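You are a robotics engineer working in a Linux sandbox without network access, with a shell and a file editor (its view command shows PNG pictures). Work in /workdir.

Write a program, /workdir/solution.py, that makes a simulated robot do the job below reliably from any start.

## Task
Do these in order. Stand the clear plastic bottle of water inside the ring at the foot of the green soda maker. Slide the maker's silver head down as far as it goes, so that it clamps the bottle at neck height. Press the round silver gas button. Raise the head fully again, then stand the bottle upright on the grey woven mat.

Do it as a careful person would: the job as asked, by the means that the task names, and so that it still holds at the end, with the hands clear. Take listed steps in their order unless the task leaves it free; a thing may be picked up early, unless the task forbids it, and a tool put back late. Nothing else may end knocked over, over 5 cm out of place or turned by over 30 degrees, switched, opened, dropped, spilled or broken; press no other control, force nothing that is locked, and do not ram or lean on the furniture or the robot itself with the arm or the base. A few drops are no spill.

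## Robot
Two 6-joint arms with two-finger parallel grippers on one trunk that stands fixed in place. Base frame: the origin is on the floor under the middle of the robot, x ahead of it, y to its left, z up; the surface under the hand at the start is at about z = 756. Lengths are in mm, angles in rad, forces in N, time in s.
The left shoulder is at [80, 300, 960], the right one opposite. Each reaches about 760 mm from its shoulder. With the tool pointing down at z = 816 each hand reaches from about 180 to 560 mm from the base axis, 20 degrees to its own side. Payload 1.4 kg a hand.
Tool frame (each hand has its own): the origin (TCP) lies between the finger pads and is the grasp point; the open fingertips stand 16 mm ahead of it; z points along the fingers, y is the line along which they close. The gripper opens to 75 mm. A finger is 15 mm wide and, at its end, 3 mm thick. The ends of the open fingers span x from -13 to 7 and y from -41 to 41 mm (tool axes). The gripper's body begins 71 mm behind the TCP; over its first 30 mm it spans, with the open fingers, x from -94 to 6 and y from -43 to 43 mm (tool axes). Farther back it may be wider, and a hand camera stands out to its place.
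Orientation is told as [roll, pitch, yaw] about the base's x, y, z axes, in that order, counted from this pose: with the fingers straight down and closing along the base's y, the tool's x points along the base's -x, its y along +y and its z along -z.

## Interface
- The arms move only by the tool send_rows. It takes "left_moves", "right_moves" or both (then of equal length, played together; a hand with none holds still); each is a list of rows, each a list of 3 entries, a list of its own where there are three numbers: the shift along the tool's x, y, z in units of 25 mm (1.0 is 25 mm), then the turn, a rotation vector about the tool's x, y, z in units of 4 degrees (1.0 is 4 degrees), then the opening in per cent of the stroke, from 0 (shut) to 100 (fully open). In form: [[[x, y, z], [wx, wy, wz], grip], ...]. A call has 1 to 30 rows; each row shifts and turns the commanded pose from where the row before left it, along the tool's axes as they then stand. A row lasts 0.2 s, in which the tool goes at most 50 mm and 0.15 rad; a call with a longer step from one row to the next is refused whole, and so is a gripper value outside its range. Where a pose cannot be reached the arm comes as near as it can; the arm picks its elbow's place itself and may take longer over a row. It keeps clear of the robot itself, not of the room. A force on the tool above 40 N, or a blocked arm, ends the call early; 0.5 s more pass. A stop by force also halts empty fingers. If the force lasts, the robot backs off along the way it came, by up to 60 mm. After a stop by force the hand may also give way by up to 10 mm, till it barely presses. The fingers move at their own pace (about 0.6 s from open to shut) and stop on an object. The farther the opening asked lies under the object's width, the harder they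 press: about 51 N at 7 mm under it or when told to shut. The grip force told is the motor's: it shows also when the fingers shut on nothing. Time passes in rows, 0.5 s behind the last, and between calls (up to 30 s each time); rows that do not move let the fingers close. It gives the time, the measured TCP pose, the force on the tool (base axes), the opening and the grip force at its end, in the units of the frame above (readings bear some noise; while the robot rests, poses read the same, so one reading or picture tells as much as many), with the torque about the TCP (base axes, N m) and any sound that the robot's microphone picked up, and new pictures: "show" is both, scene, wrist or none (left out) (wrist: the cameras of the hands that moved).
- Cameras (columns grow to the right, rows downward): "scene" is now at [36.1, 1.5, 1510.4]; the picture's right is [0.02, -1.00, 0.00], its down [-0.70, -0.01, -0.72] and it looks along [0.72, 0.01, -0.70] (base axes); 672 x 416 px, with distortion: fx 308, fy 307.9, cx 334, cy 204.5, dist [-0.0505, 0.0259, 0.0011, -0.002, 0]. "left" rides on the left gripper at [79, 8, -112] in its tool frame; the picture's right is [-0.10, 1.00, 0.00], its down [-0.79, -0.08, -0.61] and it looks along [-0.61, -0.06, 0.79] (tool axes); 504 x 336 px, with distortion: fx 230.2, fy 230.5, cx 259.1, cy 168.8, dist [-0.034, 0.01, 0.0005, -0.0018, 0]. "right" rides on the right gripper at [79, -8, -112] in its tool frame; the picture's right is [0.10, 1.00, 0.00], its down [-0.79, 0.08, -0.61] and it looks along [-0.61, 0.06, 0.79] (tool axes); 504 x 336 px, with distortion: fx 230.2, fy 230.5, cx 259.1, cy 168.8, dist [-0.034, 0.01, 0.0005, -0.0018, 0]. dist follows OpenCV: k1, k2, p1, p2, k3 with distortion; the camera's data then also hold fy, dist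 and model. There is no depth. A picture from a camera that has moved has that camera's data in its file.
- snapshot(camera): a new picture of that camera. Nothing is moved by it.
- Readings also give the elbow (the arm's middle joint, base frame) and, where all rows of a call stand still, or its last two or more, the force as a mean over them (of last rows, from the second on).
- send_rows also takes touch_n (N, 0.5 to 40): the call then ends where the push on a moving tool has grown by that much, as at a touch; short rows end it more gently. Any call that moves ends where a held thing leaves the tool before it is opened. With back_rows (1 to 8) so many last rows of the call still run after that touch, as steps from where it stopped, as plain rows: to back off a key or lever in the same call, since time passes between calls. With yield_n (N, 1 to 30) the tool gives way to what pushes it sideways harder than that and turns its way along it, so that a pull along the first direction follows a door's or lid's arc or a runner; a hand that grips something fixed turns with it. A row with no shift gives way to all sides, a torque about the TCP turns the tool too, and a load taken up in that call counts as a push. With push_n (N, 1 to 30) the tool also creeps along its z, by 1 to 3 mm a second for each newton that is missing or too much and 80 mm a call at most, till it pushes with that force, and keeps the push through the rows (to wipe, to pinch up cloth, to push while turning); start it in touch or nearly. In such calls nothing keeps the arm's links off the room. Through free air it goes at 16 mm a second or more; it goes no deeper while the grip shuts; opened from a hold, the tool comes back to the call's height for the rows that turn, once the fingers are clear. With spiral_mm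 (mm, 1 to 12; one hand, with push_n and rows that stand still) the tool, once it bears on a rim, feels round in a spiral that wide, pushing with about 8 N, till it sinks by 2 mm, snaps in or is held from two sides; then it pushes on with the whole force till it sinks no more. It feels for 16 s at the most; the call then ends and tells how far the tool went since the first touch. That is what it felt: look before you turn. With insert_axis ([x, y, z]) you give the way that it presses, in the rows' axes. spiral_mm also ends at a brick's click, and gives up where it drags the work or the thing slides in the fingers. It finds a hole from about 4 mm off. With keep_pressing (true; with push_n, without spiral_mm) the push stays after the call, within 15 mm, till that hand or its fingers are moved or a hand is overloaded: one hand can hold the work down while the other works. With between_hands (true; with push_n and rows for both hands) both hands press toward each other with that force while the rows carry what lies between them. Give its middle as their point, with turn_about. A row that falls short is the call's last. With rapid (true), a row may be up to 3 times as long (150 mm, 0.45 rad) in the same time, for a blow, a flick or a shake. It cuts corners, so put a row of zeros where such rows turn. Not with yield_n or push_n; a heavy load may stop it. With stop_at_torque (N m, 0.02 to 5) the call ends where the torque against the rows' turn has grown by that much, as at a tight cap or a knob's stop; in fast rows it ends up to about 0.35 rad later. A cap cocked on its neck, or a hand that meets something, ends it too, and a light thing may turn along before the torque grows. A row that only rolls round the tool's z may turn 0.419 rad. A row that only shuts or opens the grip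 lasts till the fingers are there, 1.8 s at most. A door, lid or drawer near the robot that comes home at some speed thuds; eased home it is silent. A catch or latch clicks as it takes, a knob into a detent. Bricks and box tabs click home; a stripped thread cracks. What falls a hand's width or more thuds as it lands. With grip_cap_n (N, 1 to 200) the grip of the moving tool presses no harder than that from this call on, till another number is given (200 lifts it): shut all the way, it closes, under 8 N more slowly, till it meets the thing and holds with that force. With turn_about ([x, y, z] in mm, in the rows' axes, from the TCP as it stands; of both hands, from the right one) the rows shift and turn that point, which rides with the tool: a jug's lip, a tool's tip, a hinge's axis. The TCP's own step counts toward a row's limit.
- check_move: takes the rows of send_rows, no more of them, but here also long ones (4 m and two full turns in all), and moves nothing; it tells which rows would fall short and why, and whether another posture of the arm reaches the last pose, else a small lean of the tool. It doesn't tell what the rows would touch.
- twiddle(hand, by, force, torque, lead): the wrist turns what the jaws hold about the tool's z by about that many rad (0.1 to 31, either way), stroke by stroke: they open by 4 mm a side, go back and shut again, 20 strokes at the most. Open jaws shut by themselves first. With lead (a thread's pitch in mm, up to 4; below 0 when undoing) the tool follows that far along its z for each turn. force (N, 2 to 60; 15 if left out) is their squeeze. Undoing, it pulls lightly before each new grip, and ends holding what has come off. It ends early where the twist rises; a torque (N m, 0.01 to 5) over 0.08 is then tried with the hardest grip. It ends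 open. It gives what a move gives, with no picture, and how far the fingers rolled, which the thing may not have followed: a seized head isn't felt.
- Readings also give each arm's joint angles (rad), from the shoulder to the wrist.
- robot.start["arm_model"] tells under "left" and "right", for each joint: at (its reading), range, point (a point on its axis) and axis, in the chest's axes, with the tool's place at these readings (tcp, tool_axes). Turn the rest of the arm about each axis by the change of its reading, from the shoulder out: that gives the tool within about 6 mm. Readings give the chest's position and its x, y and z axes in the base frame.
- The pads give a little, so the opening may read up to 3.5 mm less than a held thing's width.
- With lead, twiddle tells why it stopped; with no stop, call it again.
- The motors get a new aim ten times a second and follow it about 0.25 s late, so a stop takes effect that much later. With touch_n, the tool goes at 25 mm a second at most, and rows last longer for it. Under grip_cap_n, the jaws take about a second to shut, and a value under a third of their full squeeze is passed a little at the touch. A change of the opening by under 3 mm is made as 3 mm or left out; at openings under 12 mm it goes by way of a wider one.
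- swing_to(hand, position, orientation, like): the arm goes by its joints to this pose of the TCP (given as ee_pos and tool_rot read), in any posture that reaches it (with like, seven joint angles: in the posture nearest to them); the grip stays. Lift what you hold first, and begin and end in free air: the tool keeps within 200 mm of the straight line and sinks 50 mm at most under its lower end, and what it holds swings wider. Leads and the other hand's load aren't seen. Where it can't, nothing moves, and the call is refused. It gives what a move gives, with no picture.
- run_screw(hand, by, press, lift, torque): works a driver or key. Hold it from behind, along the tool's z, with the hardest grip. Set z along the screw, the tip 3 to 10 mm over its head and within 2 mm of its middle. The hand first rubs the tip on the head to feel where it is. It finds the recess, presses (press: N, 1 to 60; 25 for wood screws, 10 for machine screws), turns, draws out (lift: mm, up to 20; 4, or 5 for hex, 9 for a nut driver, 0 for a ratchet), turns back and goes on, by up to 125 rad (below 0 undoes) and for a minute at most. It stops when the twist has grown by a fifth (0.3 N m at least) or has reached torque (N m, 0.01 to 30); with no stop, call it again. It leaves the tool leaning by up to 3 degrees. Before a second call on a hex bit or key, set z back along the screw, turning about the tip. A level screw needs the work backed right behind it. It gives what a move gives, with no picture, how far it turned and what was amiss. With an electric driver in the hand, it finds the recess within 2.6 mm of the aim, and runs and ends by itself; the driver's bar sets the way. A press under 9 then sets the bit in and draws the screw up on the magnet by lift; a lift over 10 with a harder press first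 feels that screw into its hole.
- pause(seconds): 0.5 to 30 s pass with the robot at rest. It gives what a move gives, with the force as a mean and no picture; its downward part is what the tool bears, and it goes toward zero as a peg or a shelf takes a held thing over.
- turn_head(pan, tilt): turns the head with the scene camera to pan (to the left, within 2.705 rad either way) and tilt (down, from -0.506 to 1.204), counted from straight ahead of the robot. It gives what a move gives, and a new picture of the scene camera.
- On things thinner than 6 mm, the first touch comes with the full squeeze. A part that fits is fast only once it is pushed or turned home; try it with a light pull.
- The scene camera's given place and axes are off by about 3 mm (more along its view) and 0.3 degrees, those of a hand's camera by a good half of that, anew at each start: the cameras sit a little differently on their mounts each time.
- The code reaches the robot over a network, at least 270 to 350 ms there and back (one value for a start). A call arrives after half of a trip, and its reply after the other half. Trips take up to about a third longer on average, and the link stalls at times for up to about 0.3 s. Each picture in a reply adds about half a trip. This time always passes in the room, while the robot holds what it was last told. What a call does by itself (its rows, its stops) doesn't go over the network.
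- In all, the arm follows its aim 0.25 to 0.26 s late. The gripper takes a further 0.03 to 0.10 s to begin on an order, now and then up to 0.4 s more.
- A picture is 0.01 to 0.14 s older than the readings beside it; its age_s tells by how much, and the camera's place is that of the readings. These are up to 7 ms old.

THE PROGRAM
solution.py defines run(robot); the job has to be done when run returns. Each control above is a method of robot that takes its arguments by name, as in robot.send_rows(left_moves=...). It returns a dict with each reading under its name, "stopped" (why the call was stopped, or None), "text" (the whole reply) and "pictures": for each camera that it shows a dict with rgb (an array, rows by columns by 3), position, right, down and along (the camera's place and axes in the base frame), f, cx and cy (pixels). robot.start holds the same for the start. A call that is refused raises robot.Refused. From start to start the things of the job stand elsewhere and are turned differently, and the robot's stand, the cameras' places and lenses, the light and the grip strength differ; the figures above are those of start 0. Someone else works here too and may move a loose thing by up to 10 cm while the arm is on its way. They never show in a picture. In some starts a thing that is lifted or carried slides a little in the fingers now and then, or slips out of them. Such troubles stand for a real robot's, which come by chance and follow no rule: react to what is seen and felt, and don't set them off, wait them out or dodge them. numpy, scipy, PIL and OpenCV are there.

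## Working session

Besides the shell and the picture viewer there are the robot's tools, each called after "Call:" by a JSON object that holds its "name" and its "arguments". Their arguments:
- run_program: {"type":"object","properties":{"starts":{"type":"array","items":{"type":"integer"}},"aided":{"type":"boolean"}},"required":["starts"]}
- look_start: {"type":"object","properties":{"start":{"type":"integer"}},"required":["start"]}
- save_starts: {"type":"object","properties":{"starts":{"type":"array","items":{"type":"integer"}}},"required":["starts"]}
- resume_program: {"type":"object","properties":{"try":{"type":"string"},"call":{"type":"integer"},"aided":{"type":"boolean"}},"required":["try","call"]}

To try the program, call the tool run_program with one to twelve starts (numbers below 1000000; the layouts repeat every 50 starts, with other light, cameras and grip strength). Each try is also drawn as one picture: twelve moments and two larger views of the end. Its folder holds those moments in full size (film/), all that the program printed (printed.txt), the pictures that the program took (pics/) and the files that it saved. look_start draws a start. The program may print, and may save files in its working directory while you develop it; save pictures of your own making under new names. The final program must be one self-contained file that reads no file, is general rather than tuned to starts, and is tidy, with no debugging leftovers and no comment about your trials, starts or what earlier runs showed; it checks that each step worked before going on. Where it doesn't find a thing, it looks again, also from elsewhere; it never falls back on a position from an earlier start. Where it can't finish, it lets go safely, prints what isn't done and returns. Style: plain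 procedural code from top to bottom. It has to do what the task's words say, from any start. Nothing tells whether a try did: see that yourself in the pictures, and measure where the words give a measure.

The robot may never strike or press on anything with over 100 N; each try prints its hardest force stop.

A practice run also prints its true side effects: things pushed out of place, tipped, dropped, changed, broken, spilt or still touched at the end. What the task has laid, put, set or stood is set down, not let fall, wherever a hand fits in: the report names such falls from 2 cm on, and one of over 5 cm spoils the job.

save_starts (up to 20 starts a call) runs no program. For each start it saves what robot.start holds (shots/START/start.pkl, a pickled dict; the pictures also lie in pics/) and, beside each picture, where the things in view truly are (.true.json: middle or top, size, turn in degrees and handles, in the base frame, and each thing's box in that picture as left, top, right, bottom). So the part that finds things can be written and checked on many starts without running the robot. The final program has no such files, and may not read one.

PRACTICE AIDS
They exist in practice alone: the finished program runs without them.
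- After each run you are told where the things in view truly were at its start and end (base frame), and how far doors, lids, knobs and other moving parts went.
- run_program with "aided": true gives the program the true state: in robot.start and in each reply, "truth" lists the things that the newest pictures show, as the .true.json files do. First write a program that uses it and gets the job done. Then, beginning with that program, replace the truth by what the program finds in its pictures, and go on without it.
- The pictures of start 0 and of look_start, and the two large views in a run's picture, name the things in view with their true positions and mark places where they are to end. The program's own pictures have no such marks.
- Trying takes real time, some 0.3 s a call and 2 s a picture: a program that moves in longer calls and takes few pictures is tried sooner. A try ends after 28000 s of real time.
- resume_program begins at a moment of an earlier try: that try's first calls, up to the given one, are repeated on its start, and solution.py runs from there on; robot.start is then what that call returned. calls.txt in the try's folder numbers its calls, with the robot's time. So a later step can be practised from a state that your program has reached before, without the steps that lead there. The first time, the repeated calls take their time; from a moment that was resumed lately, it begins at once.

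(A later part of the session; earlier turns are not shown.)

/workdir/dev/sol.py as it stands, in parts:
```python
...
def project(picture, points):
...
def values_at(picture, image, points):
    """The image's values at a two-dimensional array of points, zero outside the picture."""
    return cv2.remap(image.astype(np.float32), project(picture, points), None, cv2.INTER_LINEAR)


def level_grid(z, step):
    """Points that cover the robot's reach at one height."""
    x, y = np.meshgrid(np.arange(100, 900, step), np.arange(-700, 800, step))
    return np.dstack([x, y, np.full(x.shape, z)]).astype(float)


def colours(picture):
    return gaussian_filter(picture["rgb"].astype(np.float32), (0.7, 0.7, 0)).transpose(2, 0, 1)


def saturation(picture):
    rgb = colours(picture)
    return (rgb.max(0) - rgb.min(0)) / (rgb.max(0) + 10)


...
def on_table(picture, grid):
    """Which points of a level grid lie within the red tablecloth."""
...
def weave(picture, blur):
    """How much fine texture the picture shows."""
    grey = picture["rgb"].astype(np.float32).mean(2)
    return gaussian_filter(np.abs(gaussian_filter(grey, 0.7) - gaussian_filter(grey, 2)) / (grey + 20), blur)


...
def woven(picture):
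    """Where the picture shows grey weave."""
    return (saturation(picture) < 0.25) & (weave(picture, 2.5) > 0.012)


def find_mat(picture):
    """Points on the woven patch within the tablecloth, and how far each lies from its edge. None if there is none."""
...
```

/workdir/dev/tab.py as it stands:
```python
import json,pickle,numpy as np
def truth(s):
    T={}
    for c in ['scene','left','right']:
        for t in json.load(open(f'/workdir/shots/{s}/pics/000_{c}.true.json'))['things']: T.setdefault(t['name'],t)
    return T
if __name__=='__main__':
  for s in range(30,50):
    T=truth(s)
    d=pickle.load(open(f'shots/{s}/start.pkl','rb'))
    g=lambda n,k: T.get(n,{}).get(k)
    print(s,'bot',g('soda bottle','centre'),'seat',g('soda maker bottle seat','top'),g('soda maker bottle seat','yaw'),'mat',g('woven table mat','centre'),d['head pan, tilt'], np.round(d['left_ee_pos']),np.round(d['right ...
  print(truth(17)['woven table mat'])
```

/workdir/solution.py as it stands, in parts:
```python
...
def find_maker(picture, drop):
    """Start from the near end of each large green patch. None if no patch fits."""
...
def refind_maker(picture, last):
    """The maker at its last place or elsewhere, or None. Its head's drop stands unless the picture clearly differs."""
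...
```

View /workdir/v/a.png

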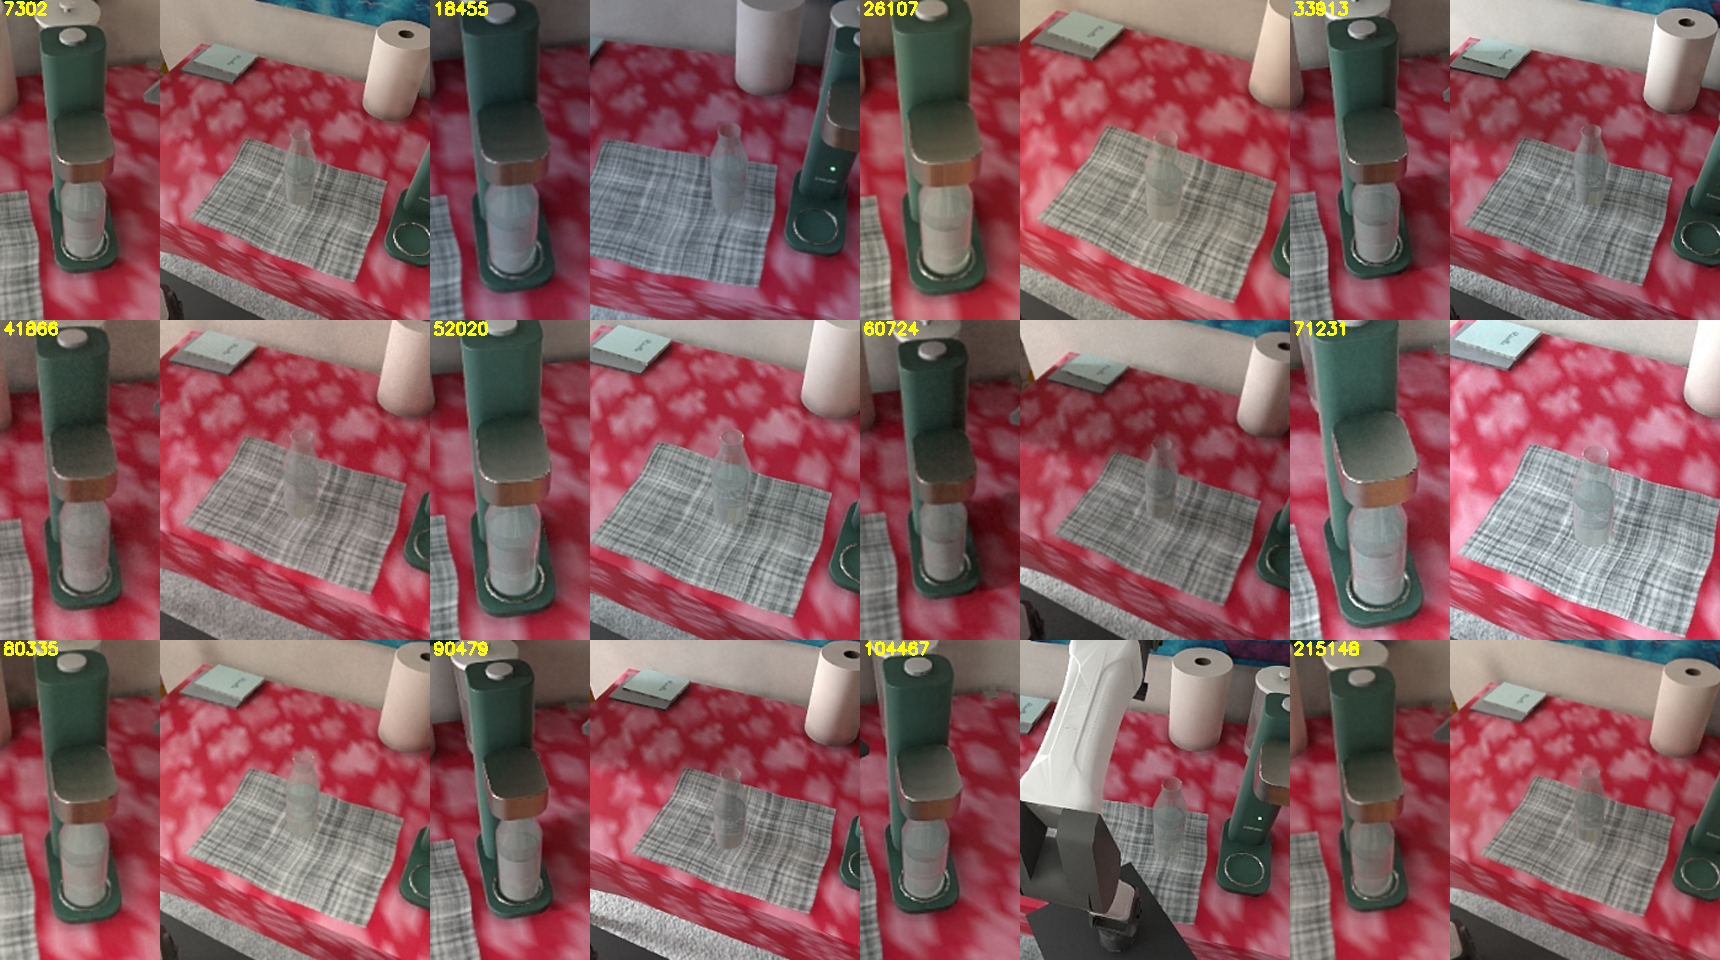

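View /workdir/runs/034_start18455/film.png

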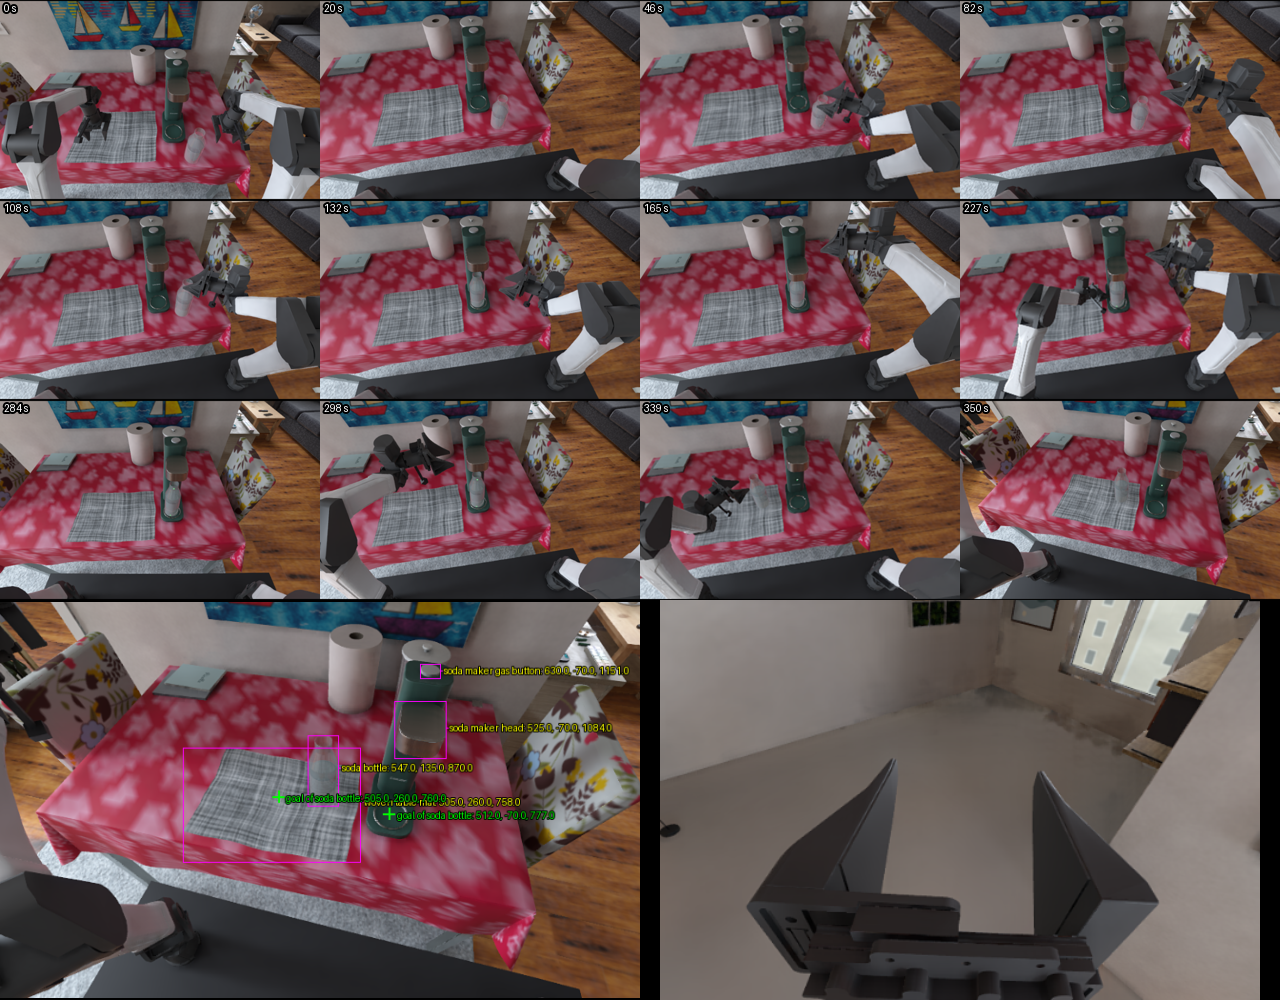

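```bash
cd /workdir && cat > dev/z53.py <<'E'
# saturation and weave on the true mat, in pictures with both arms parked
import sys,glob,json,cv2,numpy as np,re
sys.path.insert(0,'/workdir/dev')
import sol
from tab import truth
import os; os.chdir('/workdir/dev')
def load(p):
    j=json.load(open(p[:-4]+'.json')); d={k:(np.array(v) if isinstance(v,list) else v) for k,v in j.items()}
    d.setdefault('f',d.get('fx')); d['rgb']=cv2.imread(p)[...,::-1].copy(); return d
def cases():
    seen=set()
    for f in sorted(glob.glob('/workdir/runs/0[123]*_start*'),reverse=True):
        s=int(f.split('start')[1]); ps=sorted(glob.glob(f+'/pics/*_scene.png'))
        if s in seen or len(ps)<12 or int(f[14:17])<19: continue
        seen.add(s); C=np.ascontiguousarray(np.array(truth(s%50)['woven table mat']['corners'],np.float32)[:,:2])
        yield s,ps,C
if __name__=='__main__':
  out=[]
  for s,ps,C in cases():
    P=load(ps[1]); G=sol.level_grid(sol.TABLE+3,4)
    mask=cv2.fillConvexPoly(np.zeros(G.shape[:2],np.uint8),np.round((C-[100,-700])/4).astype(np.int32),1); mask=cv2.erode(mask,np.ones((11,11)))>0
    mask&=sol.values_at(P,np.ones(P['rgb'].shape[:2]),G)>0.9
    sat=sol.values_at(P,sol.saturation(P),G)[mask]; wv=sol.values_at(P,sol.weave(P,2.5),G)[mask]
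    rgb=[np.median(sol.values_at(P,c,G)[mask]) for c in sol.colours(P)]
    out.append((np.percentile(sat,95),s,np.median(sat),np.percentile(wv,5),np.round(rgb),sol.values_at(P,sol.woven(P),G)[mask].mean()))
  for o in sorted(out,key=lambda o:-o[0])[:14]: print('%.3f start %d med %.3f weave5 %.4f'%o[:4],o[4],'%.2f'%o[5])
  print(len(out),'lowest weave',sorted((round(o[3],4),o[1]) for o in out)[:8])
E
python dev/z53.py
```

```text
0.190 start 217 med 0.053 weave5 0.0055 [159. 159. 150.] 0.93
0.185 start 517 med 0.050 weave5 0.0145 [120. 118. 113.] 0.95
0.181 start 67 med 0.035 weave5 0.0169 [125. 125. 121.] 0.98
0.162 start 127 med 0.149 weave5 0.0224 [125. 139. 149.] 1.00
0.156 start 317 med 0.019 weave5 0.0082 [123. 123. 122.] 0.93
0.150 start 18455 med 0.138 weave5 0.0225 [113. 122. 132.] 1.00
0.150 start 367 med 0.050 weave5 0.0124 [120. 124. 120.] 0.95
0.149 start 567 med 0.034 weave5 0.0095 [135. 137. 135.] 0.94
0.148 start 104467 med 0.022 weave5 0.0143 [127. 128. 126.] 0.96
0.144 start 122 med 0.132 weave5 0.0220 [134. 148. 156.] 1.00
0.138 start 167 med 0.018 weave5 0.0177 [127. 130. 130.] 0.97
0.127 start 57 med 0.116 weave5 0.0240 [125. 135. 142.] 1.00
0.120 start 148 med 0.080 weave5 0.0242 [161. 158. 147.] 1.00
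0.117 start 51 med 0.106 weave5 0.0230 [116. 127. 131.] 1.00
104 lowest weave [(np.float32(0.0055), 217), (np.float32(0.0082), 317), (np.float32(0.0085), 467), (np.float32(0.0095), 567), (np.float32(0.011), 117), (np.float32(0.0114), 267), (np.float32(0.0124), 367), (np.float32(0.0143), 104467)]
```

```bash
cd /workdir && cat > dev/z54.py <<'E'
import sys; sys.path.insert(0,'/workdir/dev')
from z53 import *
f=sys.argv[1]; ps=sorted(glob.glob(f+'/pics/*_scene.png')); tiles=[]
for p in ps[-9:-3]:
    P=load(p); G=sol.level_grid(sol.TABLE+3,4); m=sol.find_mat(P)
    print(p[-14:],None if m is None else (m[0].mean(0).round(),len(m[0]),m[1].max()))
    top=np.dstack([sol.values_at(P,c,G) for c in sol.colours(P)]).astype(np.uint8)
    red,green,blue=sol.colours(P); cloth=sol.values_at(P,(red>1.4*green+10)&(blue>0.9*green),G)>.5
    v=np.dstack([cloth*255,sol.on_table(P,G)*90,(sol.values_at(P,sol.woven(P),G)>.5)*255]).astype(np.uint8)
    tiles.append(np.vstack([top,v]))
cv2.imwrite('/workdir/v/a.png',np.hstack(tiles)[...,::-1])
E
python dev/z54.py /workdir/runs/034_start18455; grep -n "turn_head\|snapshot" runs/034_start18455/calls.txt | tail -20
```

```text
/157_scene.png (array([500., 256., 760.]), 5033, np.float32(169.5752))
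/160_scene.png (array([501., 256., 760.]), 5077, np.float32(170.3628))
/161_scene.png (array([503., 255., 760.]), 5084, np.float32(169.5752))
/162_scene.png (array([500., 256., 760.]), 5049, np.float32(169.5752))
/163_scene.png (array([500., 256., 760.]), 5037, np.float32(169.5752))
/166_scene.png (array([500., 256., 760.]), 5038, np.float32(169.5752))
86:86 165.3 s turn_head
97:97 190.1 s turn_head
102:102 201.0 s snapshot
107:107 213.4 s snapshot
115:115 231.2 s snapshot
117:117 233.9 s snapshot
132:132 276.0 s turn_head
135:135 283.5 s turn_head
136:136 285.4 s turn_head
137:137 287.3 s turn_head
138:138 289.6 s turn_head
141:141 298.0 s snapshot
143:143 301.1 s snapshot
144:144 302.1 s snapshot
146:146 304.8 s snapshot
151:151 314.4 s snapshot
155:155 323.3 s snapshot
157:157 327.5 s snapshot
168:168 347.4 s turn_head
169:169 349.2 s turn_head
```

View /workdir/v/a.png

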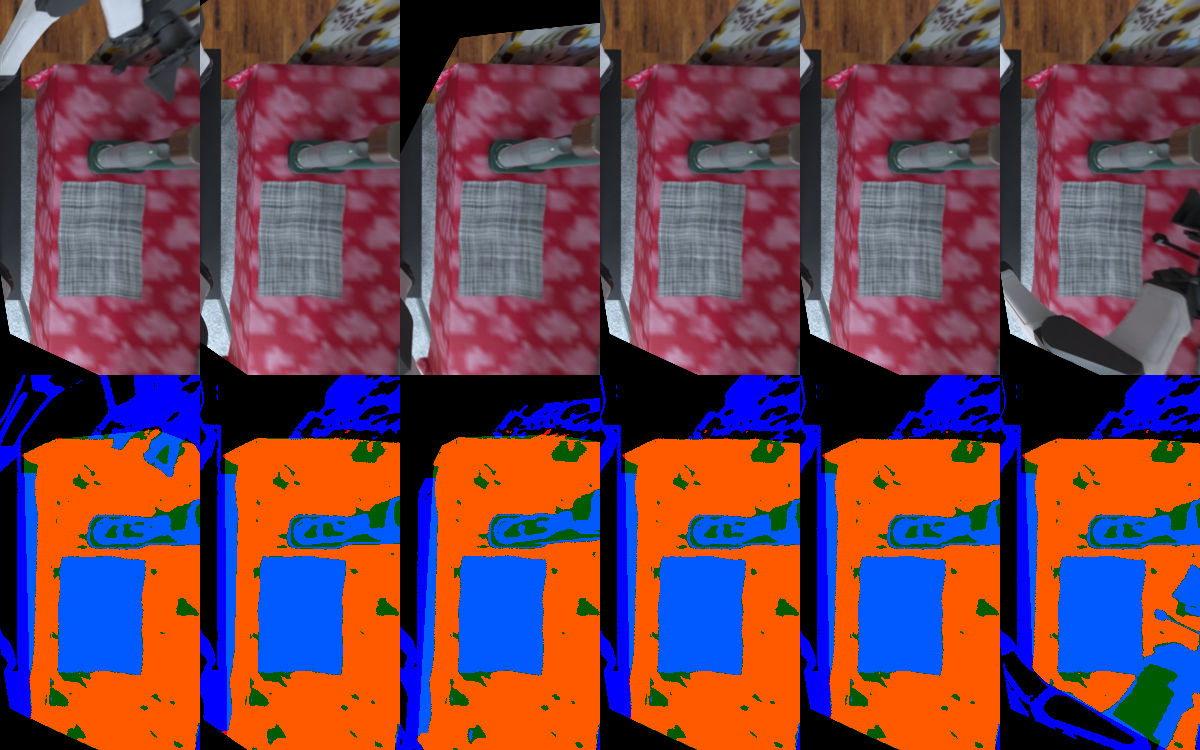

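Call:
{"name": "run_program", "arguments": {"starts": [300103,310254,320306,330458,340509,350660,360711,370862,380914,391065,401118,411269]}}

```text
start 300103: the program ran to its end; ended at 311 s after 147 calls; force stops 0; side effects: none; picture: runs/035_start300103/film.png
truly, at the start (base frame, mm): soda bottle middle [501.0, -236.0, 869.0], turned -40.0 degrees; soda maker bottle seat top [562.0, -20.0, 777.0], turned -90.0 degrees; soda maker head middle [575.0, -20.0, 1084.0], slid to 0.8 (shut 0.0, open 58.0); soda maker gas button middle [680.0, -20.0, 1151.0], slid to -0.0 (shut 0.0, open 3.0); woven table mat middle [555.0, 310.0, 758.0], its own corners [[715.0, 552.0, 758.0], [384.0, 538.0, 760.0], [401.0, 77.0, 758.0], [732.0, 91.0, 759.0]], 100% lying open; soda maker middle [615.0, -20.0, 952.0], turned -90.0 degrees
truly, at the end (base frame, mm): soda bottle middle [531.0, 323.0, 870.0], turned 31.0 degrees; soda maker bottle seat top [562.0, -20.0, 777.0], turned -90.0 degrees; soda maker head middle [575.0, -20.0, 1084.0], slid to 0.1 (shut 0.0, open 58.0); soda maker gas button middle [680.0, -20.0, 1151.0], slid to -0.0 (shut 0.0, open 3.0); woven table mat middle [555.0, 310.0, 758.0], its own corners [[715.0, 552.0, 758.0], [384.0, 538.0, 760.0], [401.0, 77.0, 758.0], [732.0, 91.0, 759.0]], 100% lying open
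truly, parts that move: soda maker head slides from 0 (shut) to 58 (open) mm: 0.8 at the start, 0 to 58 on the way, 0.1 at the end; soda maker gas button slides from 0 (shut) to 3 (open) mm: -0 at the start, -0 to 3 on the way, -0 at the end
Done: the water is fizzed and the bottle stands on the mat.

start 310254: the program ran to its end; ended at 355 s after 171 calls; force stops 0; side effects: none; picture: runs/035_start310254/film.png
truly, at the start (base frame, mm): soda bottle middle [451.0, -257.0, 869.0], turned -144.0 degrees; soda maker bottle seat top [512.0, -120.0, 777.0], turned -90.0 degrees; soda maker head middle [525.0, -120.0, 1084.0], slid to 0.8 (shut 0.0, open 58.0); soda maker gas button middle [630.0, -120.0, 1151.0], slid to -0.0 (shut 0.0, open 3.0); woven table mat middle [505.0, 210.0, 758.0], its own corners [[665.0, 452.0, 758.0], [334.0, 438.0, 760.0], [351.0, -23.0, 758.0], [682.0, -9.0, 759.0]], 100% lying open; soda maker middle [565.0, -120.0, 952.0], turned -90.0 degrees
truly, at the end (base frame, mm): soda bottle middle [534.0, 177.0, 870.0], turned -92.0 degrees; soda maker bottle seat top [512.0, -120.0, 777.0], turned -90.0 degrees; soda maker head middle [525.0, -120.0, 1084.0], slid to 0.2 (shut 0.0, open 58.0); soda maker gas button middle [630.0, -120.0, 1151.0], slid to -0.0 (shut 0.0, open 3.0); woven table mat middle [505.0, 210.0, 758.0], its own corners [[665.0, 452.0, 758.0], [334.0, 438.0, 760.0], [351.0, -23.0, 758.0], [682.0, -9.0, 759.0]], 100% lying open
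truly, parts that move: soda maker head slides from 0 (shut) to 58 (open) mm: 0.8 at the start, 0 to 58 on the way, 0.2 at the end; soda maker gas button slides from 0 (shut) to 3 (open) mm: -0 at the start, -0 to 3 on the way, -0 at the end
Done: the water is fizzed and the bottle stands on the mat.

start 320306: the program ran to its end; ended at 291 s after 140 calls; force stops 0; side effects: none; picture: runs/035_start320306/film.png
truly, at the start (base frame, mm): soda bottle middle [418.0, -278.0, 869.0], turned 65.0 degrees; soda maker bottle seat top [512.0, -70.0, 777.0], turned -90.0 degrees; soda maker head middle [525.0, -70.0, 1084.0], slid to 0.8 (shut 0.0, open 58.0); soda maker gas button middle [630.0, -70.0, 1151.0], slid to -0.0 (shut 0.0, open 3.0); woven table mat middle [505.0, 260.0, 758.0], its own corners [[665.0, 502.0, 758.0], [334.0, 488.0, 760.0], [351.0, 27.0, 758.0], [682.0, 41.0, 759.0]], 100% lying open; soda maker middle [565.0, -70.0, 952.0], turned -90.0 degrees
truly, at the end (base frame, mm): soda bottle middle [546.0, 235.0, 870.0], turned 133.0 degrees; soda maker bottle seat top [512.0, -70.0, 777.0], turned -90.0 degrees; soda maker head middle [525.0, -70.0, 1084.0], slid to 0.2 (shut 0.0, open 58.0); soda maker gas button middle [630.0, -70.0, 1151.0], slid to -0.0 (shut 0.0, open 3.0); woven table mat middle [505.0, 260.0, 758.0], its own corners [[665.0, 502.0, 758.0], [334.0, 488.0, 760.0], [351.0, 27.0, 758.0], [682.0, 41.0, 759.0]], 100% lying open
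truly, parts that move: soda maker head slides from 0 (shut) to 58 (open) mm: 0.8 at the start, 0 to 58 on the way, 0.2 at the end; soda maker gas button slides from 0 (shut) to 3 (open) mm: -0 at the start, -0 to 3 on the way, -0 at the end
Done: the water is fizzed and the bottle stands on the mat.

start 330458: the program ran to its end; ended at 292 s after 138 calls; force stops 0; side effects: none; picture: runs/035_start330458/film.png
truly, at the start (base frame, mm): soda bottle middle [384.0, -243.0, 869.0], turned 112.0 degrees; soda maker bottle seat top [512.0, -20.0, 777.0], turned -90.0 degrees; soda maker head middle [525.0, -20.0, 1084.0], slid to 0.8 (shut 0.0, open 58.0); soda maker gas button middle [630.0, -20.0, 1151.0], slid to -0.0 (shut 0.0, open 3.0); woven table mat middle [505.0, 310.0, 758.0], its own corners [[665.0, 552.0, 758.0], [334.0, 538.0, 760.0], [351.0, 77.0, 758.0], [682.0, 91.0, 759.0]], 100% lying open; soda maker middle [565.0, -20.0, 952.0], turned -90.0 degrees
truly, at the end (base frame, mm): soda bottle middle [536.0, 280.0, 870.0], turned -179.0 degrees; soda maker bottle seat top [512.0, -20.0, 777.0], turned -90.0 degrees; soda maker head middle [525.0, -20.0, 1084.0], slid to 0.2 (shut 0.0, open 58.0); soda maker gas button middle [630.0, -20.0, 1151.0], slid to -0.0 (shut 0.0, open 3.0); woven table mat middle [505.0, 310.0, 758.0], its own corners [[665.0, 552.0, 758.0], [334.0, 538.0, 760.0], [351.0, 77.0, 758.0], [682.0, 91.0, 759.0]], 100% lying open
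truly, parts that move: soda maker head slides from 0 (shut) to 58 (open) mm: 0.8 at the start, 0 to 58 on the way, 0.2 at the end; soda maker gas button slides from 0 (shut) to 3 (open) mm: -0 at the start, -0 to 3 on the way, -0 at the end
Done: the water is fizzed and the bottle stands on the mat.

start 340509: the program ran to its end; ended at 302 s after 148 calls; force stops 0; side effects: none; picture: runs/035_start340509/film.png
truly, at the start (base frame, mm): soda bottle middle [450.0, -309.0, 869.0], turned 179.0 degrees; soda maker bottle seat top [562.0, -70.0, 777.0], turned -90.0 degrees; soda maker head middle [575.0, -70.0, 1084.0], slid to 0.8 (shut 0.0, open 58.0); soda maker gas button middle [680.0, -70.0, 1151.0], slid to -0.0 (shut 0.0, open 3.0); woven table mat middle [555.0, 260.0, 758.0], its own corners [[715.0, 502.0, 758.0], [384.0, 488.0, 760.0], [401.0, 27.0, 758.0], [732.0, 41.0, 759.0]], 100% lying open
truly, at the end (base frame, mm): soda bottle middle [532.0, 280.0, 870.0], turned -108.0 degrees; soda maker bottle seat top [562.0, -70.0, 777.0], turned -90.0 degrees; soda maker head middle [575.0, -70.0, 1084.0], slid to 0.2 (shut 0.0, open 58.0); soda maker gas button middle [680.0, -70.0, 1151.0], slid to -0.0 (shut 0.0, open 3.0); woven table mat middle [556.0, 260.0, 758.0], its own corners [[715.0, 502.0, 758.0], [384.0, 488.0, 760.0], [401.0, 27.0, 758.0], [732.0, 41.0, 759.0]], 100% lying open
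truly, parts that move: soda maker head slides from 0 (shut) to 58 (open) mm: 0.8 at the start, 0 to 58 on the way, 0.2 at the end; soda maker gas button slides from 0 (shut) to 3 (open) mm: -0 at the start, -0 to 3 on the way, -0 at the end
Done: the water is fizzed and the bottle stands on the mat.

start 350660: the program ran to its end; ended at 452 s after 229 calls; force stops 0; side effects: none; picture: runs/035_start350660/film.png
truly, at the start (base frame, mm): soda bottle middle [465.0, -213.0, 869.0], turned 12.0 degrees; soda maker bottle seat top [512.0, -20.0, 777.0], turned -90.0 degrees; soda maker head middle [525.0, -20.0, 1084.0], slid to 0.8 (shut 0.0, open 58.0); soda maker gas button middle [630.0, -20.0, 1151.0], slid to -0.0 (shut 0.0, open 3.0); woven table mat middle [505.0, 310.0, 758.0], its own corners [[665.0, 552.0, 758.0], [334.0, 538.0, 760.0], [351.0, 77.0, 758.0], [682.0, 91.0, 759.0]], 100% lying open; soda maker middle [565.0, -20.0, 952.0], turned -90.0 degrees
truly, at the end (base frame, mm): soda bottle middle [473.0, 306.0, 870.0], turned 97.0 degrees; soda maker bottle seat top [512.0, -20.0, 777.0], turned -90.0 degrees; soda maker head middle [525.0, -20.0, 1084.0], slid to 0.1 (shut 0.0, open 58.0); soda maker gas button middle [630.0, -20.0, 1151.0], slid to -0.0 (shut 0.0, open 3.0); woven table mat middle [505.0, 310.0, 758.0], its own corners [[665.0, 552.0, 758.0], [334.0, 538.0, 760.0], [351.0, 77.0, 758.0], [682.0, 91.0, 759.0]], 100% lying open
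truly, parts that move: soda maker head slides from 0 (shut) to 58 (open) mm: 0.8 at the start, -0 to 58 on the way, 0.1 at the end; soda maker gas button slides from 0 (shut) to 3 (open) mm: -0 at the start, -0 to 3 on the way, -0 at the end
Trouble, trying to stand the bottle in the ring: stopped in row 6 (right hand): the held thing left the tool; the commanded pose is now the measured one
Trouble, trying to stand the bottle in the ring: stopped in row 9 (right hand): the held thing left the tool; the commanded pose is now the measured one
Trouble, trying to stand the bottle in the ring: the bottle has left the fingers
Done: the water is fizzed and the bottle stands on the mat.

start 360711: the program ran to its end; ended at 298 s after 148 calls; force stops 0; side effects: none; picture: runs/035_start360711/film.png
truly, at the start (base frame, mm): soda bottle middle [528.0, -300.0, 869.0], turned 173.0 degrees; soda maker bottle seat top [562.0, -120.0, 777.0], turned -90.0 degrees; soda maker head middle [575.0, -120.0, 1084.0], slid to 0.8 (shut 0.0, open 58.0); soda maker gas button middle [680.0, -120.0, 1151.0], slid to -0.0 (shut 0.0, open 3.0); woven table mat middle [555.0, 210.0, 758.0], its own corners [[715.0, 452.0, 758.0], [384.0, 438.0, 760.0], [401.0, -23.0, 758.0], [732.0, -9.0, 759.0]], 100% lying open
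truly, at the end (base frame, mm): soda bottle middle [553.0, 199.0, 870.0], turned -134.0 degrees; soda maker bottle seat top [562.0, -120.0, 777.0], turned -90.0 degrees; soda maker head middle [575.0, -120.0, 1084.0], slid to 0.2 (shut 0.0, open 58.0); soda maker gas button middle [680.0, -120.0, 1151.0], slid to -0.0 (shut 0.0, open 3.0); woven table mat middle [555.0, 210.0, 758.0], its own corners [[715.0, 452.0, 758.0], [384.0, 438.0, 760.0], [401.0, -23.0, 758.0], [732.0, -9.0, 759.0]], 100% lying open
truly, parts that move: soda maker head slides from 0 (shut) to 58 (open) mm: 0.8 at the start, 0 to 58 on the way, 0.2 at the end; soda maker gas button slides from 0 (shut) to 3 (open) mm: -0 at the start, -0 to 3 on the way, -0 at the end
Done: the water is fizzed and the bottle stands on the mat.

start 370862: the program ran to its end; ended at 348 s after 165 calls; force stops 0; side effects: none; picture: runs/035_start370862/film.png
truly, at the start (base frame, mm): soda bottle middle [488.0, -217.0, 869.0], turned -88.0 degrees; soda maker bottle seat top [562.0, -70.0, 777.0], turned -90.0 degrees; soda maker head middle [575.0, -70.0, 1084.0], slid to 0.8 (shut 0.0, open 58.0); soda maker gas button middle [680.0, -70.0, 1151.0], slid to -0.0 (shut 0.0, open 3.0); woven table mat middle [555.0, 260.0, 758.0], its own corners [[715.0, 502.0, 758.0], [384.0, 488.0, 760.0], [401.0, 27.0, 758.0], [732.0, 41.0, 759.0]], 100% lying open; soda maker middle [615.0, -70.0, 952.0], turned -90.0 degrees
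truly, at the end (base frame, mm): soda bottle middle [534.0, 246.0, 870.0], turned -21.0 degrees; soda maker bottle seat top [558.0, -37.0, 777.0], turned -102.0 degrees; soda maker head middle [571.0, -40.0, 1084.0], slid to 0.5 (shut 0.0, open 58.0); soda maker gas button middle [674.0, -61.0, 1151.0], slid to -0.0 (shut 0.0, open 3.0); woven table mat middle [555.0, 260.0, 758.0], its own corners [[715.0, 502.0, 758.0], [384.0, 488.0, 760.0], [401.0, 27.0, 758.0], [732.0, 41.0, 759.0]], 100% lying open
truly, parts that move: soda maker head slides from 0 (shut) to 58 (open) mm: 0.8 at the start, 0.5 to 58 on the way, 0.5 at the end; soda maker gas button slides from 0 (shut) to 3 (open) mm: -0 at the start, -0 to 3 on the way, -0 at the end
Done: the water is fizzed and the bottle stands on the mat.

start 380914: the program ran to its end; ended at 300 s after 146 calls; force stops 0; side effects: none; picture: runs/035_start380914/film.png
truly, at the start (base frame, mm): soda bottle middle [386.0, -156.0, 869.0], turned 139.0 degrees; soda maker bottle seat top [512.0, -20.0, 777.0], turned -90.0 degrees; soda maker head middle [525.0, -20.0, 1084.0], slid to 0.8 (shut 0.0, open 58.0); soda maker gas button middle [630.0, -20.0, 1151.0], slid to -0.0 (shut 0.0, open 3.0); woven table mat middle [505.0, 310.0, 758.0], its own corners [[665.0, 552.0, 758.0], [334.0, 538.0, 760.0], [351.0, 77.0, 758.0], [682.0, 91.0, 759.0]], 100% lying open; soda maker middle [565.0, -20.0, 952.0], turned -90.0 degrees
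truly, at the end (base frame, mm): soda bottle middle [499.0, 320.0, 870.0], turned -158.0 degrees; soda maker bottle seat top [512.0, -20.0, 777.0], turned -90.0 degrees; soda maker head middle [525.0, -20.0, 1084.0], slid to 0.2 (shut 0.0, open 58.0); soda maker gas button middle [630.0, -20.0, 1151.0], slid to -0.0 (shut 0.0, open 3.0); woven table mat middle [505.0, 310.0, 758.0], its own corners [[665.0, 552.0, 758.0], [334.0, 538.0, 760.0], [351.0, 77.0, 758.0], [682.0, 91.0, 759.0]], 100% lying open
truly, parts that move: soda maker head slides from 0 (shut) to 58 (open) mm: 0.8 at the start, 0 to 58 on the way, 0.2 at the end; soda maker gas button slides from 0 (shut) to 3 (open) mm: -0 at the start, -0 to 3 on the way, -0 at the end
Done: the water is fizzed and the bottle stands on the mat.

start 391065: the program ran to its end; ended at 299 s after 146 calls; force stops 0; side effects: none; picture: runs/035_start391065/film.png
truly, at the start (base frame, mm): soda bottle middle [429.0, -175.0, 869.0], turned -13.0 degrees; soda maker bottle seat top [562.0, -70.0, 777.0], turned -90.0 degrees; soda maker head middle [575.0, -70.0, 1084.0], slid to 0.8 (shut 0.0, open 58.0); soda maker gas button middle [680.0, -70.0, 1151.0], slid to -0.0 (shut 0.0, open 3.0); woven table mat middle [555.0, 260.0, 758.0], its own corners [[715.0, 502.0, 758.0], [384.0, 488.0, 760.0], [401.0, 27.0, 758.0], [732.0, 41.0, 759.0]], 100% lying open; soda maker middle [615.0, -70.0, 952.0], turned -90.0 degrees
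truly, at the end (base frame, mm): soda bottle middle [528.0, 257.0, 870.0], turned 42.0 degrees; soda maker bottle seat top [562.0, -70.0, 777.0], turned -90.0 degrees; soda maker head middle [575.0, -70.0, 1084.0], slid to 0.2 (shut 0.0, open 58.0); soda maker gas button middle [680.0, -70.0, 1151.0], slid to -0.0 (shut 0.0, open 3.0); woven table mat middle [555.0, 260.0, 758.0], its own corners [[715.0, 502.0, 758.0], [384.0, 488.0, 760.0], [401.0, 27.0, 758.0], [732.0, 41.0, 759.0]], 100% lying open
truly, parts that move: soda maker head slides from 0 (shut) to 58 (open) mm: 0.8 at the start, 0 to 58 on the way, 0.2 at the end; soda maker gas button slides from 0 (shut) to 3 (open) mm: -0 at the start, -0 to 2.7 on the way, -0 at the end
Done: the water is fizzed and the bottle stands on the mat.

start 401118: the program ran to its end; ended at 398 s after 194 calls; force stops 0; side effects: none; picture: runs/035_start401118/film.png
truly, at the start (base frame, mm): soda bottle middle [491.0, -302.0, 869.0], turned -129.0 degrees; soda maker bottle seat top [562.0, -70.0, 777.0], turned -90.0 degrees; soda maker head middle [575.0, -70.0, 1084.0], slid to 0.8 (shut 0.0, open 58.0); soda maker gas button middle [680.0, -70.0, 1151.0], slid to -0.0 (shut 0.0, open 3.0); woven table mat middle [555.0, 260.0, 758.0], its own corners [[715.0, 502.0, 758.0], [384.0, 488.0, 760.0], [401.0, 27.0, 758.0], [732.0, 41.0, 759.0]], 100% lying open; soda maker middle [615.0, -70.0, 952.0], turned -90.0 degrees
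truly, at the end (base frame, mm): soda bottle middle [540.0, 251.0, 870.0], turned -60.0 degrees; soda maker bottle seat top [559.0, -48.0, 777.0], turned -98.0 degrees; soda maker head middle [572.0, -50.0, 1084.0], slid to 0.2 (shut 0.0, open 58.0); soda maker gas button middle [676.0, -64.0, 1151.0], slid to -0.0 (shut 0.0, open 3.0); woven table mat middle [555.0, 260.0, 758.0], its own corners [[715.0, 502.0, 758.0], [384.0, 488.0, 760.0], [401.0, 27.0, 758.0], [732.0, 41.0, 759.0]], 100% lying open
truly, parts that move: soda maker head slides from 0 (shut) to 58 (open) mm: 0.8 at the start, -0 to 58 on the way, 0.2 at the end; soda maker gas button slides from 0 (shut) to 3 (open) mm: -0 at the start, -0 to 3 on the way, -0 at the end
Done: the water is fizzed and the bottle stands on the mat.

start 411269: the program ran to its end; ended at 319 s after 147 calls; force stops 0; side effects: none; picture: runs/035_start411269/film.png
truly, at the start (base frame, mm): soda bottle middle [446.0, -343.0, 869.0], turned -96.0 degrees; soda maker bottle seat top [512.0, -120.0, 777.0], turned -90.0 degrees; soda maker head middle [525.0, -120.0, 1084.0], slid to 0.8 (shut 0.0, open 58.0); soda maker gas button middle [630.0, -120.0, 1151.0], slid to -0.0 (shut 0.0, open 3.0); woven table mat middle [505.0, 210.0, 758.0], its own corners [[665.0, 452.0, 758.0], [334.0, 438.0, 760.0], [351.0, -23.0, 758.0], [682.0, -9.0, 759.0]], 100% lying open
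truly, at the end (base frame, mm): soda bottle middle [530.0, 190.0, 870.0], turned -23.0 degrees; soda maker bottle seat top [512.0, -120.0, 777.0], turned -90.0 degrees; soda maker head middle [525.0, -120.0, 1084.0], slid to 0.2 (shut 0.0, open 58.0); soda maker gas button middle [630.0, -120.0, 1151.0], slid to -0.0 (shut 0.0, open 3.0); woven table mat middle [505.0, 210.0, 758.0], its own corners [[665.0, 452.0, 758.0], [334.0, 438.0, 760.0], [351.0, -23.0, 758.0], [682.0, -9.0, 759.0]], 100% lying open
truly, parts that move: soda maker head slides from 0 (shut) to 58 (open) mm: 0.8 at the start, 0.1 to 58 on the way, 0.2 at the end; soda maker gas button slides from 0 (shut) to 3 (open) mm: -0 at the start, -0 to 3 on the way, -0 at the end
Done: the water is fizzed and the bottle stands on the mat.
```

```bash
cd /workdir && md5sum solution.py && cat > dev/z55.py <<'E'
# the maker's place in every scene picture of a try without a log
import sys,glob; sys.path.insert(0,'/workdir/dev')
from z53 import *
f=sys.argv[1]; ps=sorted(glob.glob(f+'/pics/*_scene.png'))
calls=[l.split() for l in open(f+'/calls.txt') if 'turn_head' in l or 'snapshot' in l]
allp=sorted(p for p in glob.glob(f+'/pics/*.png'))
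m=None
for p in ps[1:]:
    P=load(p); m2=sol.find_maker(P,0) if m is None else sol.refind_maker(P,m)
    k=allp.index(p)-3
    if m2: m=m2; print(p[-14:],calls[k][:2] if 0<=k<len(calls) else '',m['seat'][:2].round(),round(m['yaw']/sol.DEG,1),round(m['drop']))
E
python dev/z55.py /workdir/runs/035_start370862; python dev/z55.py /workdir/runs/035_start401118
```

```text
a07e21b087cd860003ce47b8c87eebc1  solution.py
/009_scene.png ['7', '12.9'] [560. -69.] 0.2 0
/010_scene.png ['8', '15.5'] [560. -69.] 0.3 0
/011_scene.png ['9', '17.4'] [560. -69.] 0.4 0
/012_scene.png ['10', '20.1'] [560. -69.] 0.4 0
/013_scene.png ['11', '22.4'] [560. -70.] 0.4 0
/021_scene.png ['17', '35.1'] [560. -69.] 0.4 0
/024_scene.png ['20', '39.9'] [560. -69.] 0.4 0
/032_scene.png ['27', '51.4'] [560. -69.] 0.3 0
/039_scene.png ['33', '62.4'] [560. -69.] 0.4 0
/045_scene.png ['38', '73.1'] [559. -65.] -1.3 0
/051_scene.png ['43', '81.4'] [559. -56.] -4.5 0
/057_scene.png ['48', '89.7'] [559. -51.] -6.5 0
/060_scene.png ['51', '94.4'] [557. -41.] -9.6 0
/064_scene.png ['54', '100.0'] [556. -36.] -11.5 0
/070_scene.png ['59', '108.5'] [556. -37.] -10.9 0
/071_scene.png ['60', '109.9'] [557. -37.] -10.8 0
/073_scene.png ['62', '112.5'] [556. -37.] -10.9 0
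/089_scene.png ['74', '144.3'] [557. -37.] -10.9 57
/090_scene.png ['75', '146.5'] [557. -37.] -10.9 57
/103_scene.png ['86', '171.6'] [557. -37.] -10.9 57
/148_scene.png ['124', '263.1'] [557. -37.] -10.9 2
/151_scene.png ['127', '270.6'] [556. -36.] -11.0 2
/152_scene.png ['128', '272.5'] [555. -37.] -11.3 2
/153_scene.png ['129', '274.4'] [557. -36.] -11.1 2
/154_scene.png ['130', '276.6'] [557. -36.] -11.1 2
/157_scene.png ['133', '285.5'] [557. -37.] -11.0 2
/160_scene.png ['136', '289.6'] [557. -37.] -10.9 2
/191_scene.png ['164', '343.3'] [557. -36.] -11.1 2
/192_scene.png ['165', '347.5'] [556. -37.] -11.4 2
/009_scene.png ['7', '12.8'] [567. -67.] 0.6 0
/010_scene.png ['8', '15.5'] [568. -67.] 0.5 0
/011_scene.png ['9', '17.4'] [568. -67.] 0.5 0
/012_scene.png ['10', '20.0'] [568. -67.] 0.5 0
/013_scene.png ['11', '22.4'] [568. -67.] 0.5 0
/021_scene.png ['17', '36.0'] [568. -67.] 0.6 0
/024_scene.png ['20', '40.8'] [568. -67.] 0.6 0
/033_scene.png ['27', '52.9'] [568. -67.] 0.5 0
/039_scene.png ['32', '62.9'] [568. -67.] 0.5 0
/046_scene.png ['37', '74.0'] [568. -66.] 0.1 0
/052_scene.png ['42', '82.4'] [570. -65.] -0.1 0
/055_scene.png ['45', '87.0'] [575. -65.] -0.2 0
/061_scene.png ['50', '95.4'] [582. -66.] -0.0 0
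/065_scene.png ['53', '100.9'] [567. -62.] -1.3 0
/071_scene.png ['58', '110.2'] [567. -61.] -1.5 0
/077_scene.png ['63', '118.7'] [566. -58.] -3.0 0
/083_scene.png ['68', '127.1'] [566. -52.] -5.1 0
/087_scene.png ['72', '133.6'] [567. -48.] -6.5 0
/090_scene.png ['75', '139.0'] [565. -45.] -7.2 0
/095_scene.png ['80', '147.5'] [565. -45.] -7.4 0
/096_scene.png ['81', '148.9'] [565. -45.] -7.3 0
/098_scene.png ['83', '151.6'] [565. -45.] -7.4 0
/113_scene.png ['95', '183.3'] [565. -46.] -7.0 58
/114_scene.png ['96', '185.7'] [565. -46.] -7.0 58
/127_scene.png ['107', '210.5'] [565. -46.] -7.0 58
/177_scene.png ['151', '310.8'] [565. -45.] -7.3 0
/180_scene.png ['154', '318.4'] [563. -44.] -7.6 0
/181_scene.png ['155', '320.3'] [562. -46.] -7.7 0
/182_scene.png ['156', '322.3'] [564. -46.] -7.0 0
/183_scene.png ['157', '324.6'] [564. -46.] -7.0 0
/186_scene.png ['160', '333.0'] [564. -46.] -6.9 0
/189_scene.png ['163', '337.2'] [564. -46.] -7.0 0
/221_scene.png ['193', '393.9'] [564. -46.] -6.9 0
/222_scene.png ['194', '397.5'] [561. -47.] -7.2 0
```

View /workdir/runs/035_start370862/film.png

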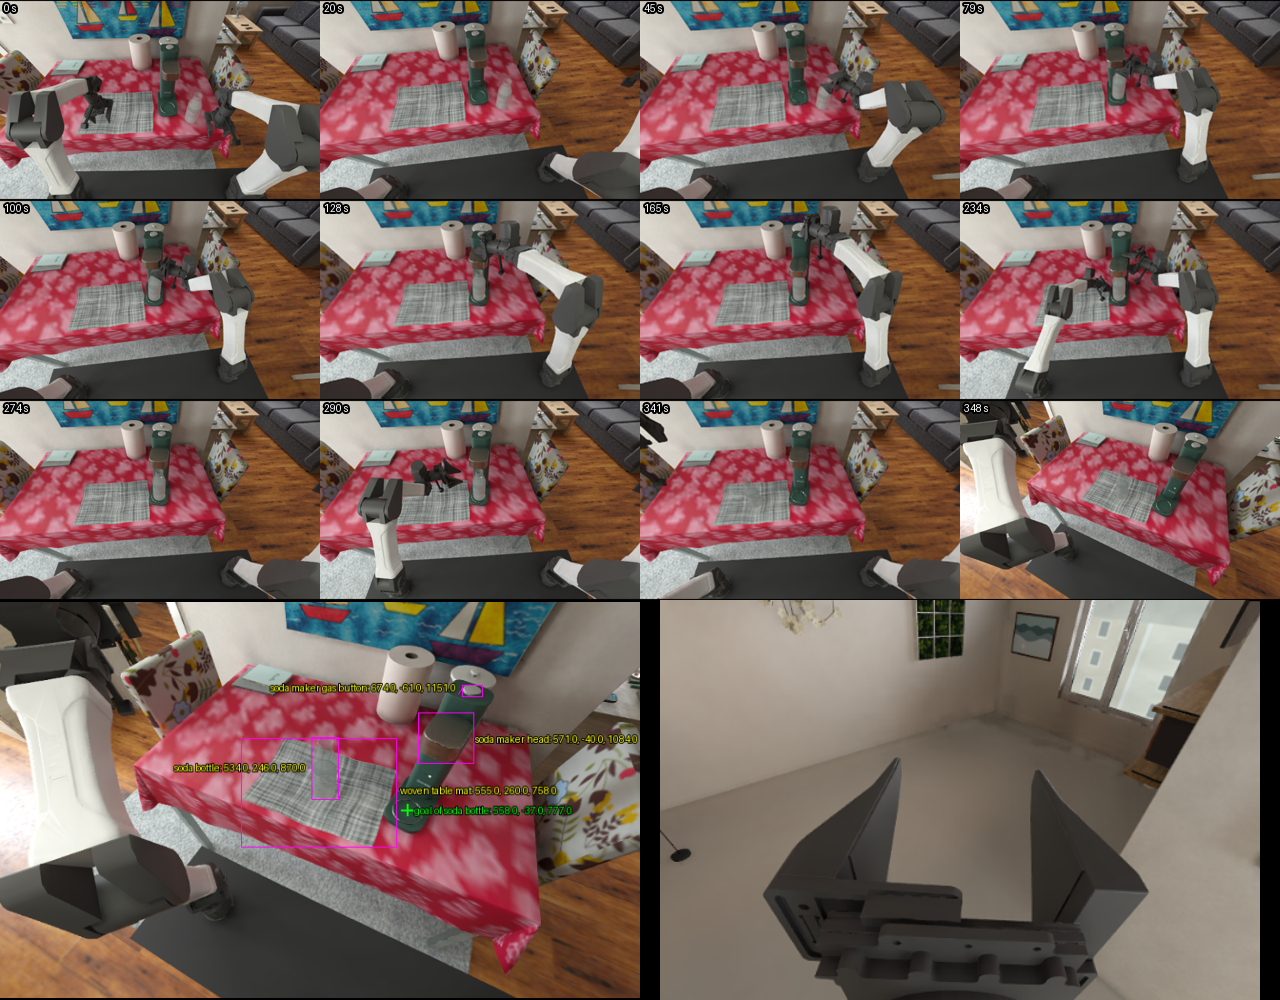

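```bash
cd /workdir && python - <<'E'
import cv2,numpy as np,sys
sys.path.insert(0,'dev')
from z53 import load
import sol
rows=[]
for f,ks in (('370862',(39,45,51,57,60,64)),('401118',(39,46,55,61,77,87))):
    t=[]
    for k in ks:
        P=load(f'/workdir/runs/035_start{f}/pics/{k:03d}_scene.png'); u,v=sol.project(P,np.array([[562.,-90,930]]))[0].astype(int)
        t.append(cv2.resize(P['rgb'][v-75:v+75,u-40:u+50],None,fx=3.4,fy=3.4,interpolation=cv2.INTER_CUBIC))
    rows.append(np.hstack(t))
cv2.imwrite('/workdir/v/a.png',np.vstack(rows)[...,::-1])
E
sed -n 20,62p runs/035_start370862/calls.txt | tr '\n' ';'; ls runs/035_start370862/pics | sed -n 30,100p | grep png | tr '\n' ' '
```

```text
20 39.9 s snapshot;21 41.8 s send_rows;22 42.2 s snapshot;23 44.9 s send_rows;24 46.6 s send_rows;25 49.4 s send_rows;26 49.8 s snapshot;27 51.4 s turn_head;28 55.4 s send_rows;29 57.7 s send_rows;30 58.0 s snapshot;31 60.1 s send_rows;32 62.0 s send_rows;33 62.4 s snapshot;34 67.2 s send_rows;35 69.0 s send_rows;36 70.9 s send_rows;37 72.8 s send_rows;38 73.1 s snapshot;39 75.5 s send_rows;40 77.3 s send_rows;41 79.2 s send_rows;42 81.1 s send_rows;43 81.4 s snapshot;44 83.7 s send_rows;45 85.6 s send_rows;46 87.5 s send_rows;47 89.3 s send_rows;48 89.7 s snapshot;49 92.2 s send_rows;50 94.1 s send_rows;51 94.4 s snapshot;52 97.3 s send_rows;53 99.7 s send_rows;54 100.0 s snapshot;55 101.8 s send_rows;56 103.5 s send_rows;57 106.2 s send_rows;58 107.2 s swing_to;59 108.5 s turn_head;60 109.9 s snapshot;61 110.5 s snapshot;62 112.5 s turn_head;032_scene.png 036_right.png 039_scene.png 045_scene.png 051_scene.png 057_scene.png 060_scene.png 064_scene.png 070_scene.png 071_scene.png 072_right.png 073_scene.png 089_scene.png 090_scene.png 103_scene.png 109_left.png 115_left.png 124_right.png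 126_right.png 148_scene.png 151_scene.png 152_scene.png 153_scene.png 154_scene.png 157_scene.png 159_left.png 160_scene.png 162_left.png 170_left.png 176_left.png 179_left.png 191_scene.png 192_scene.png 
```

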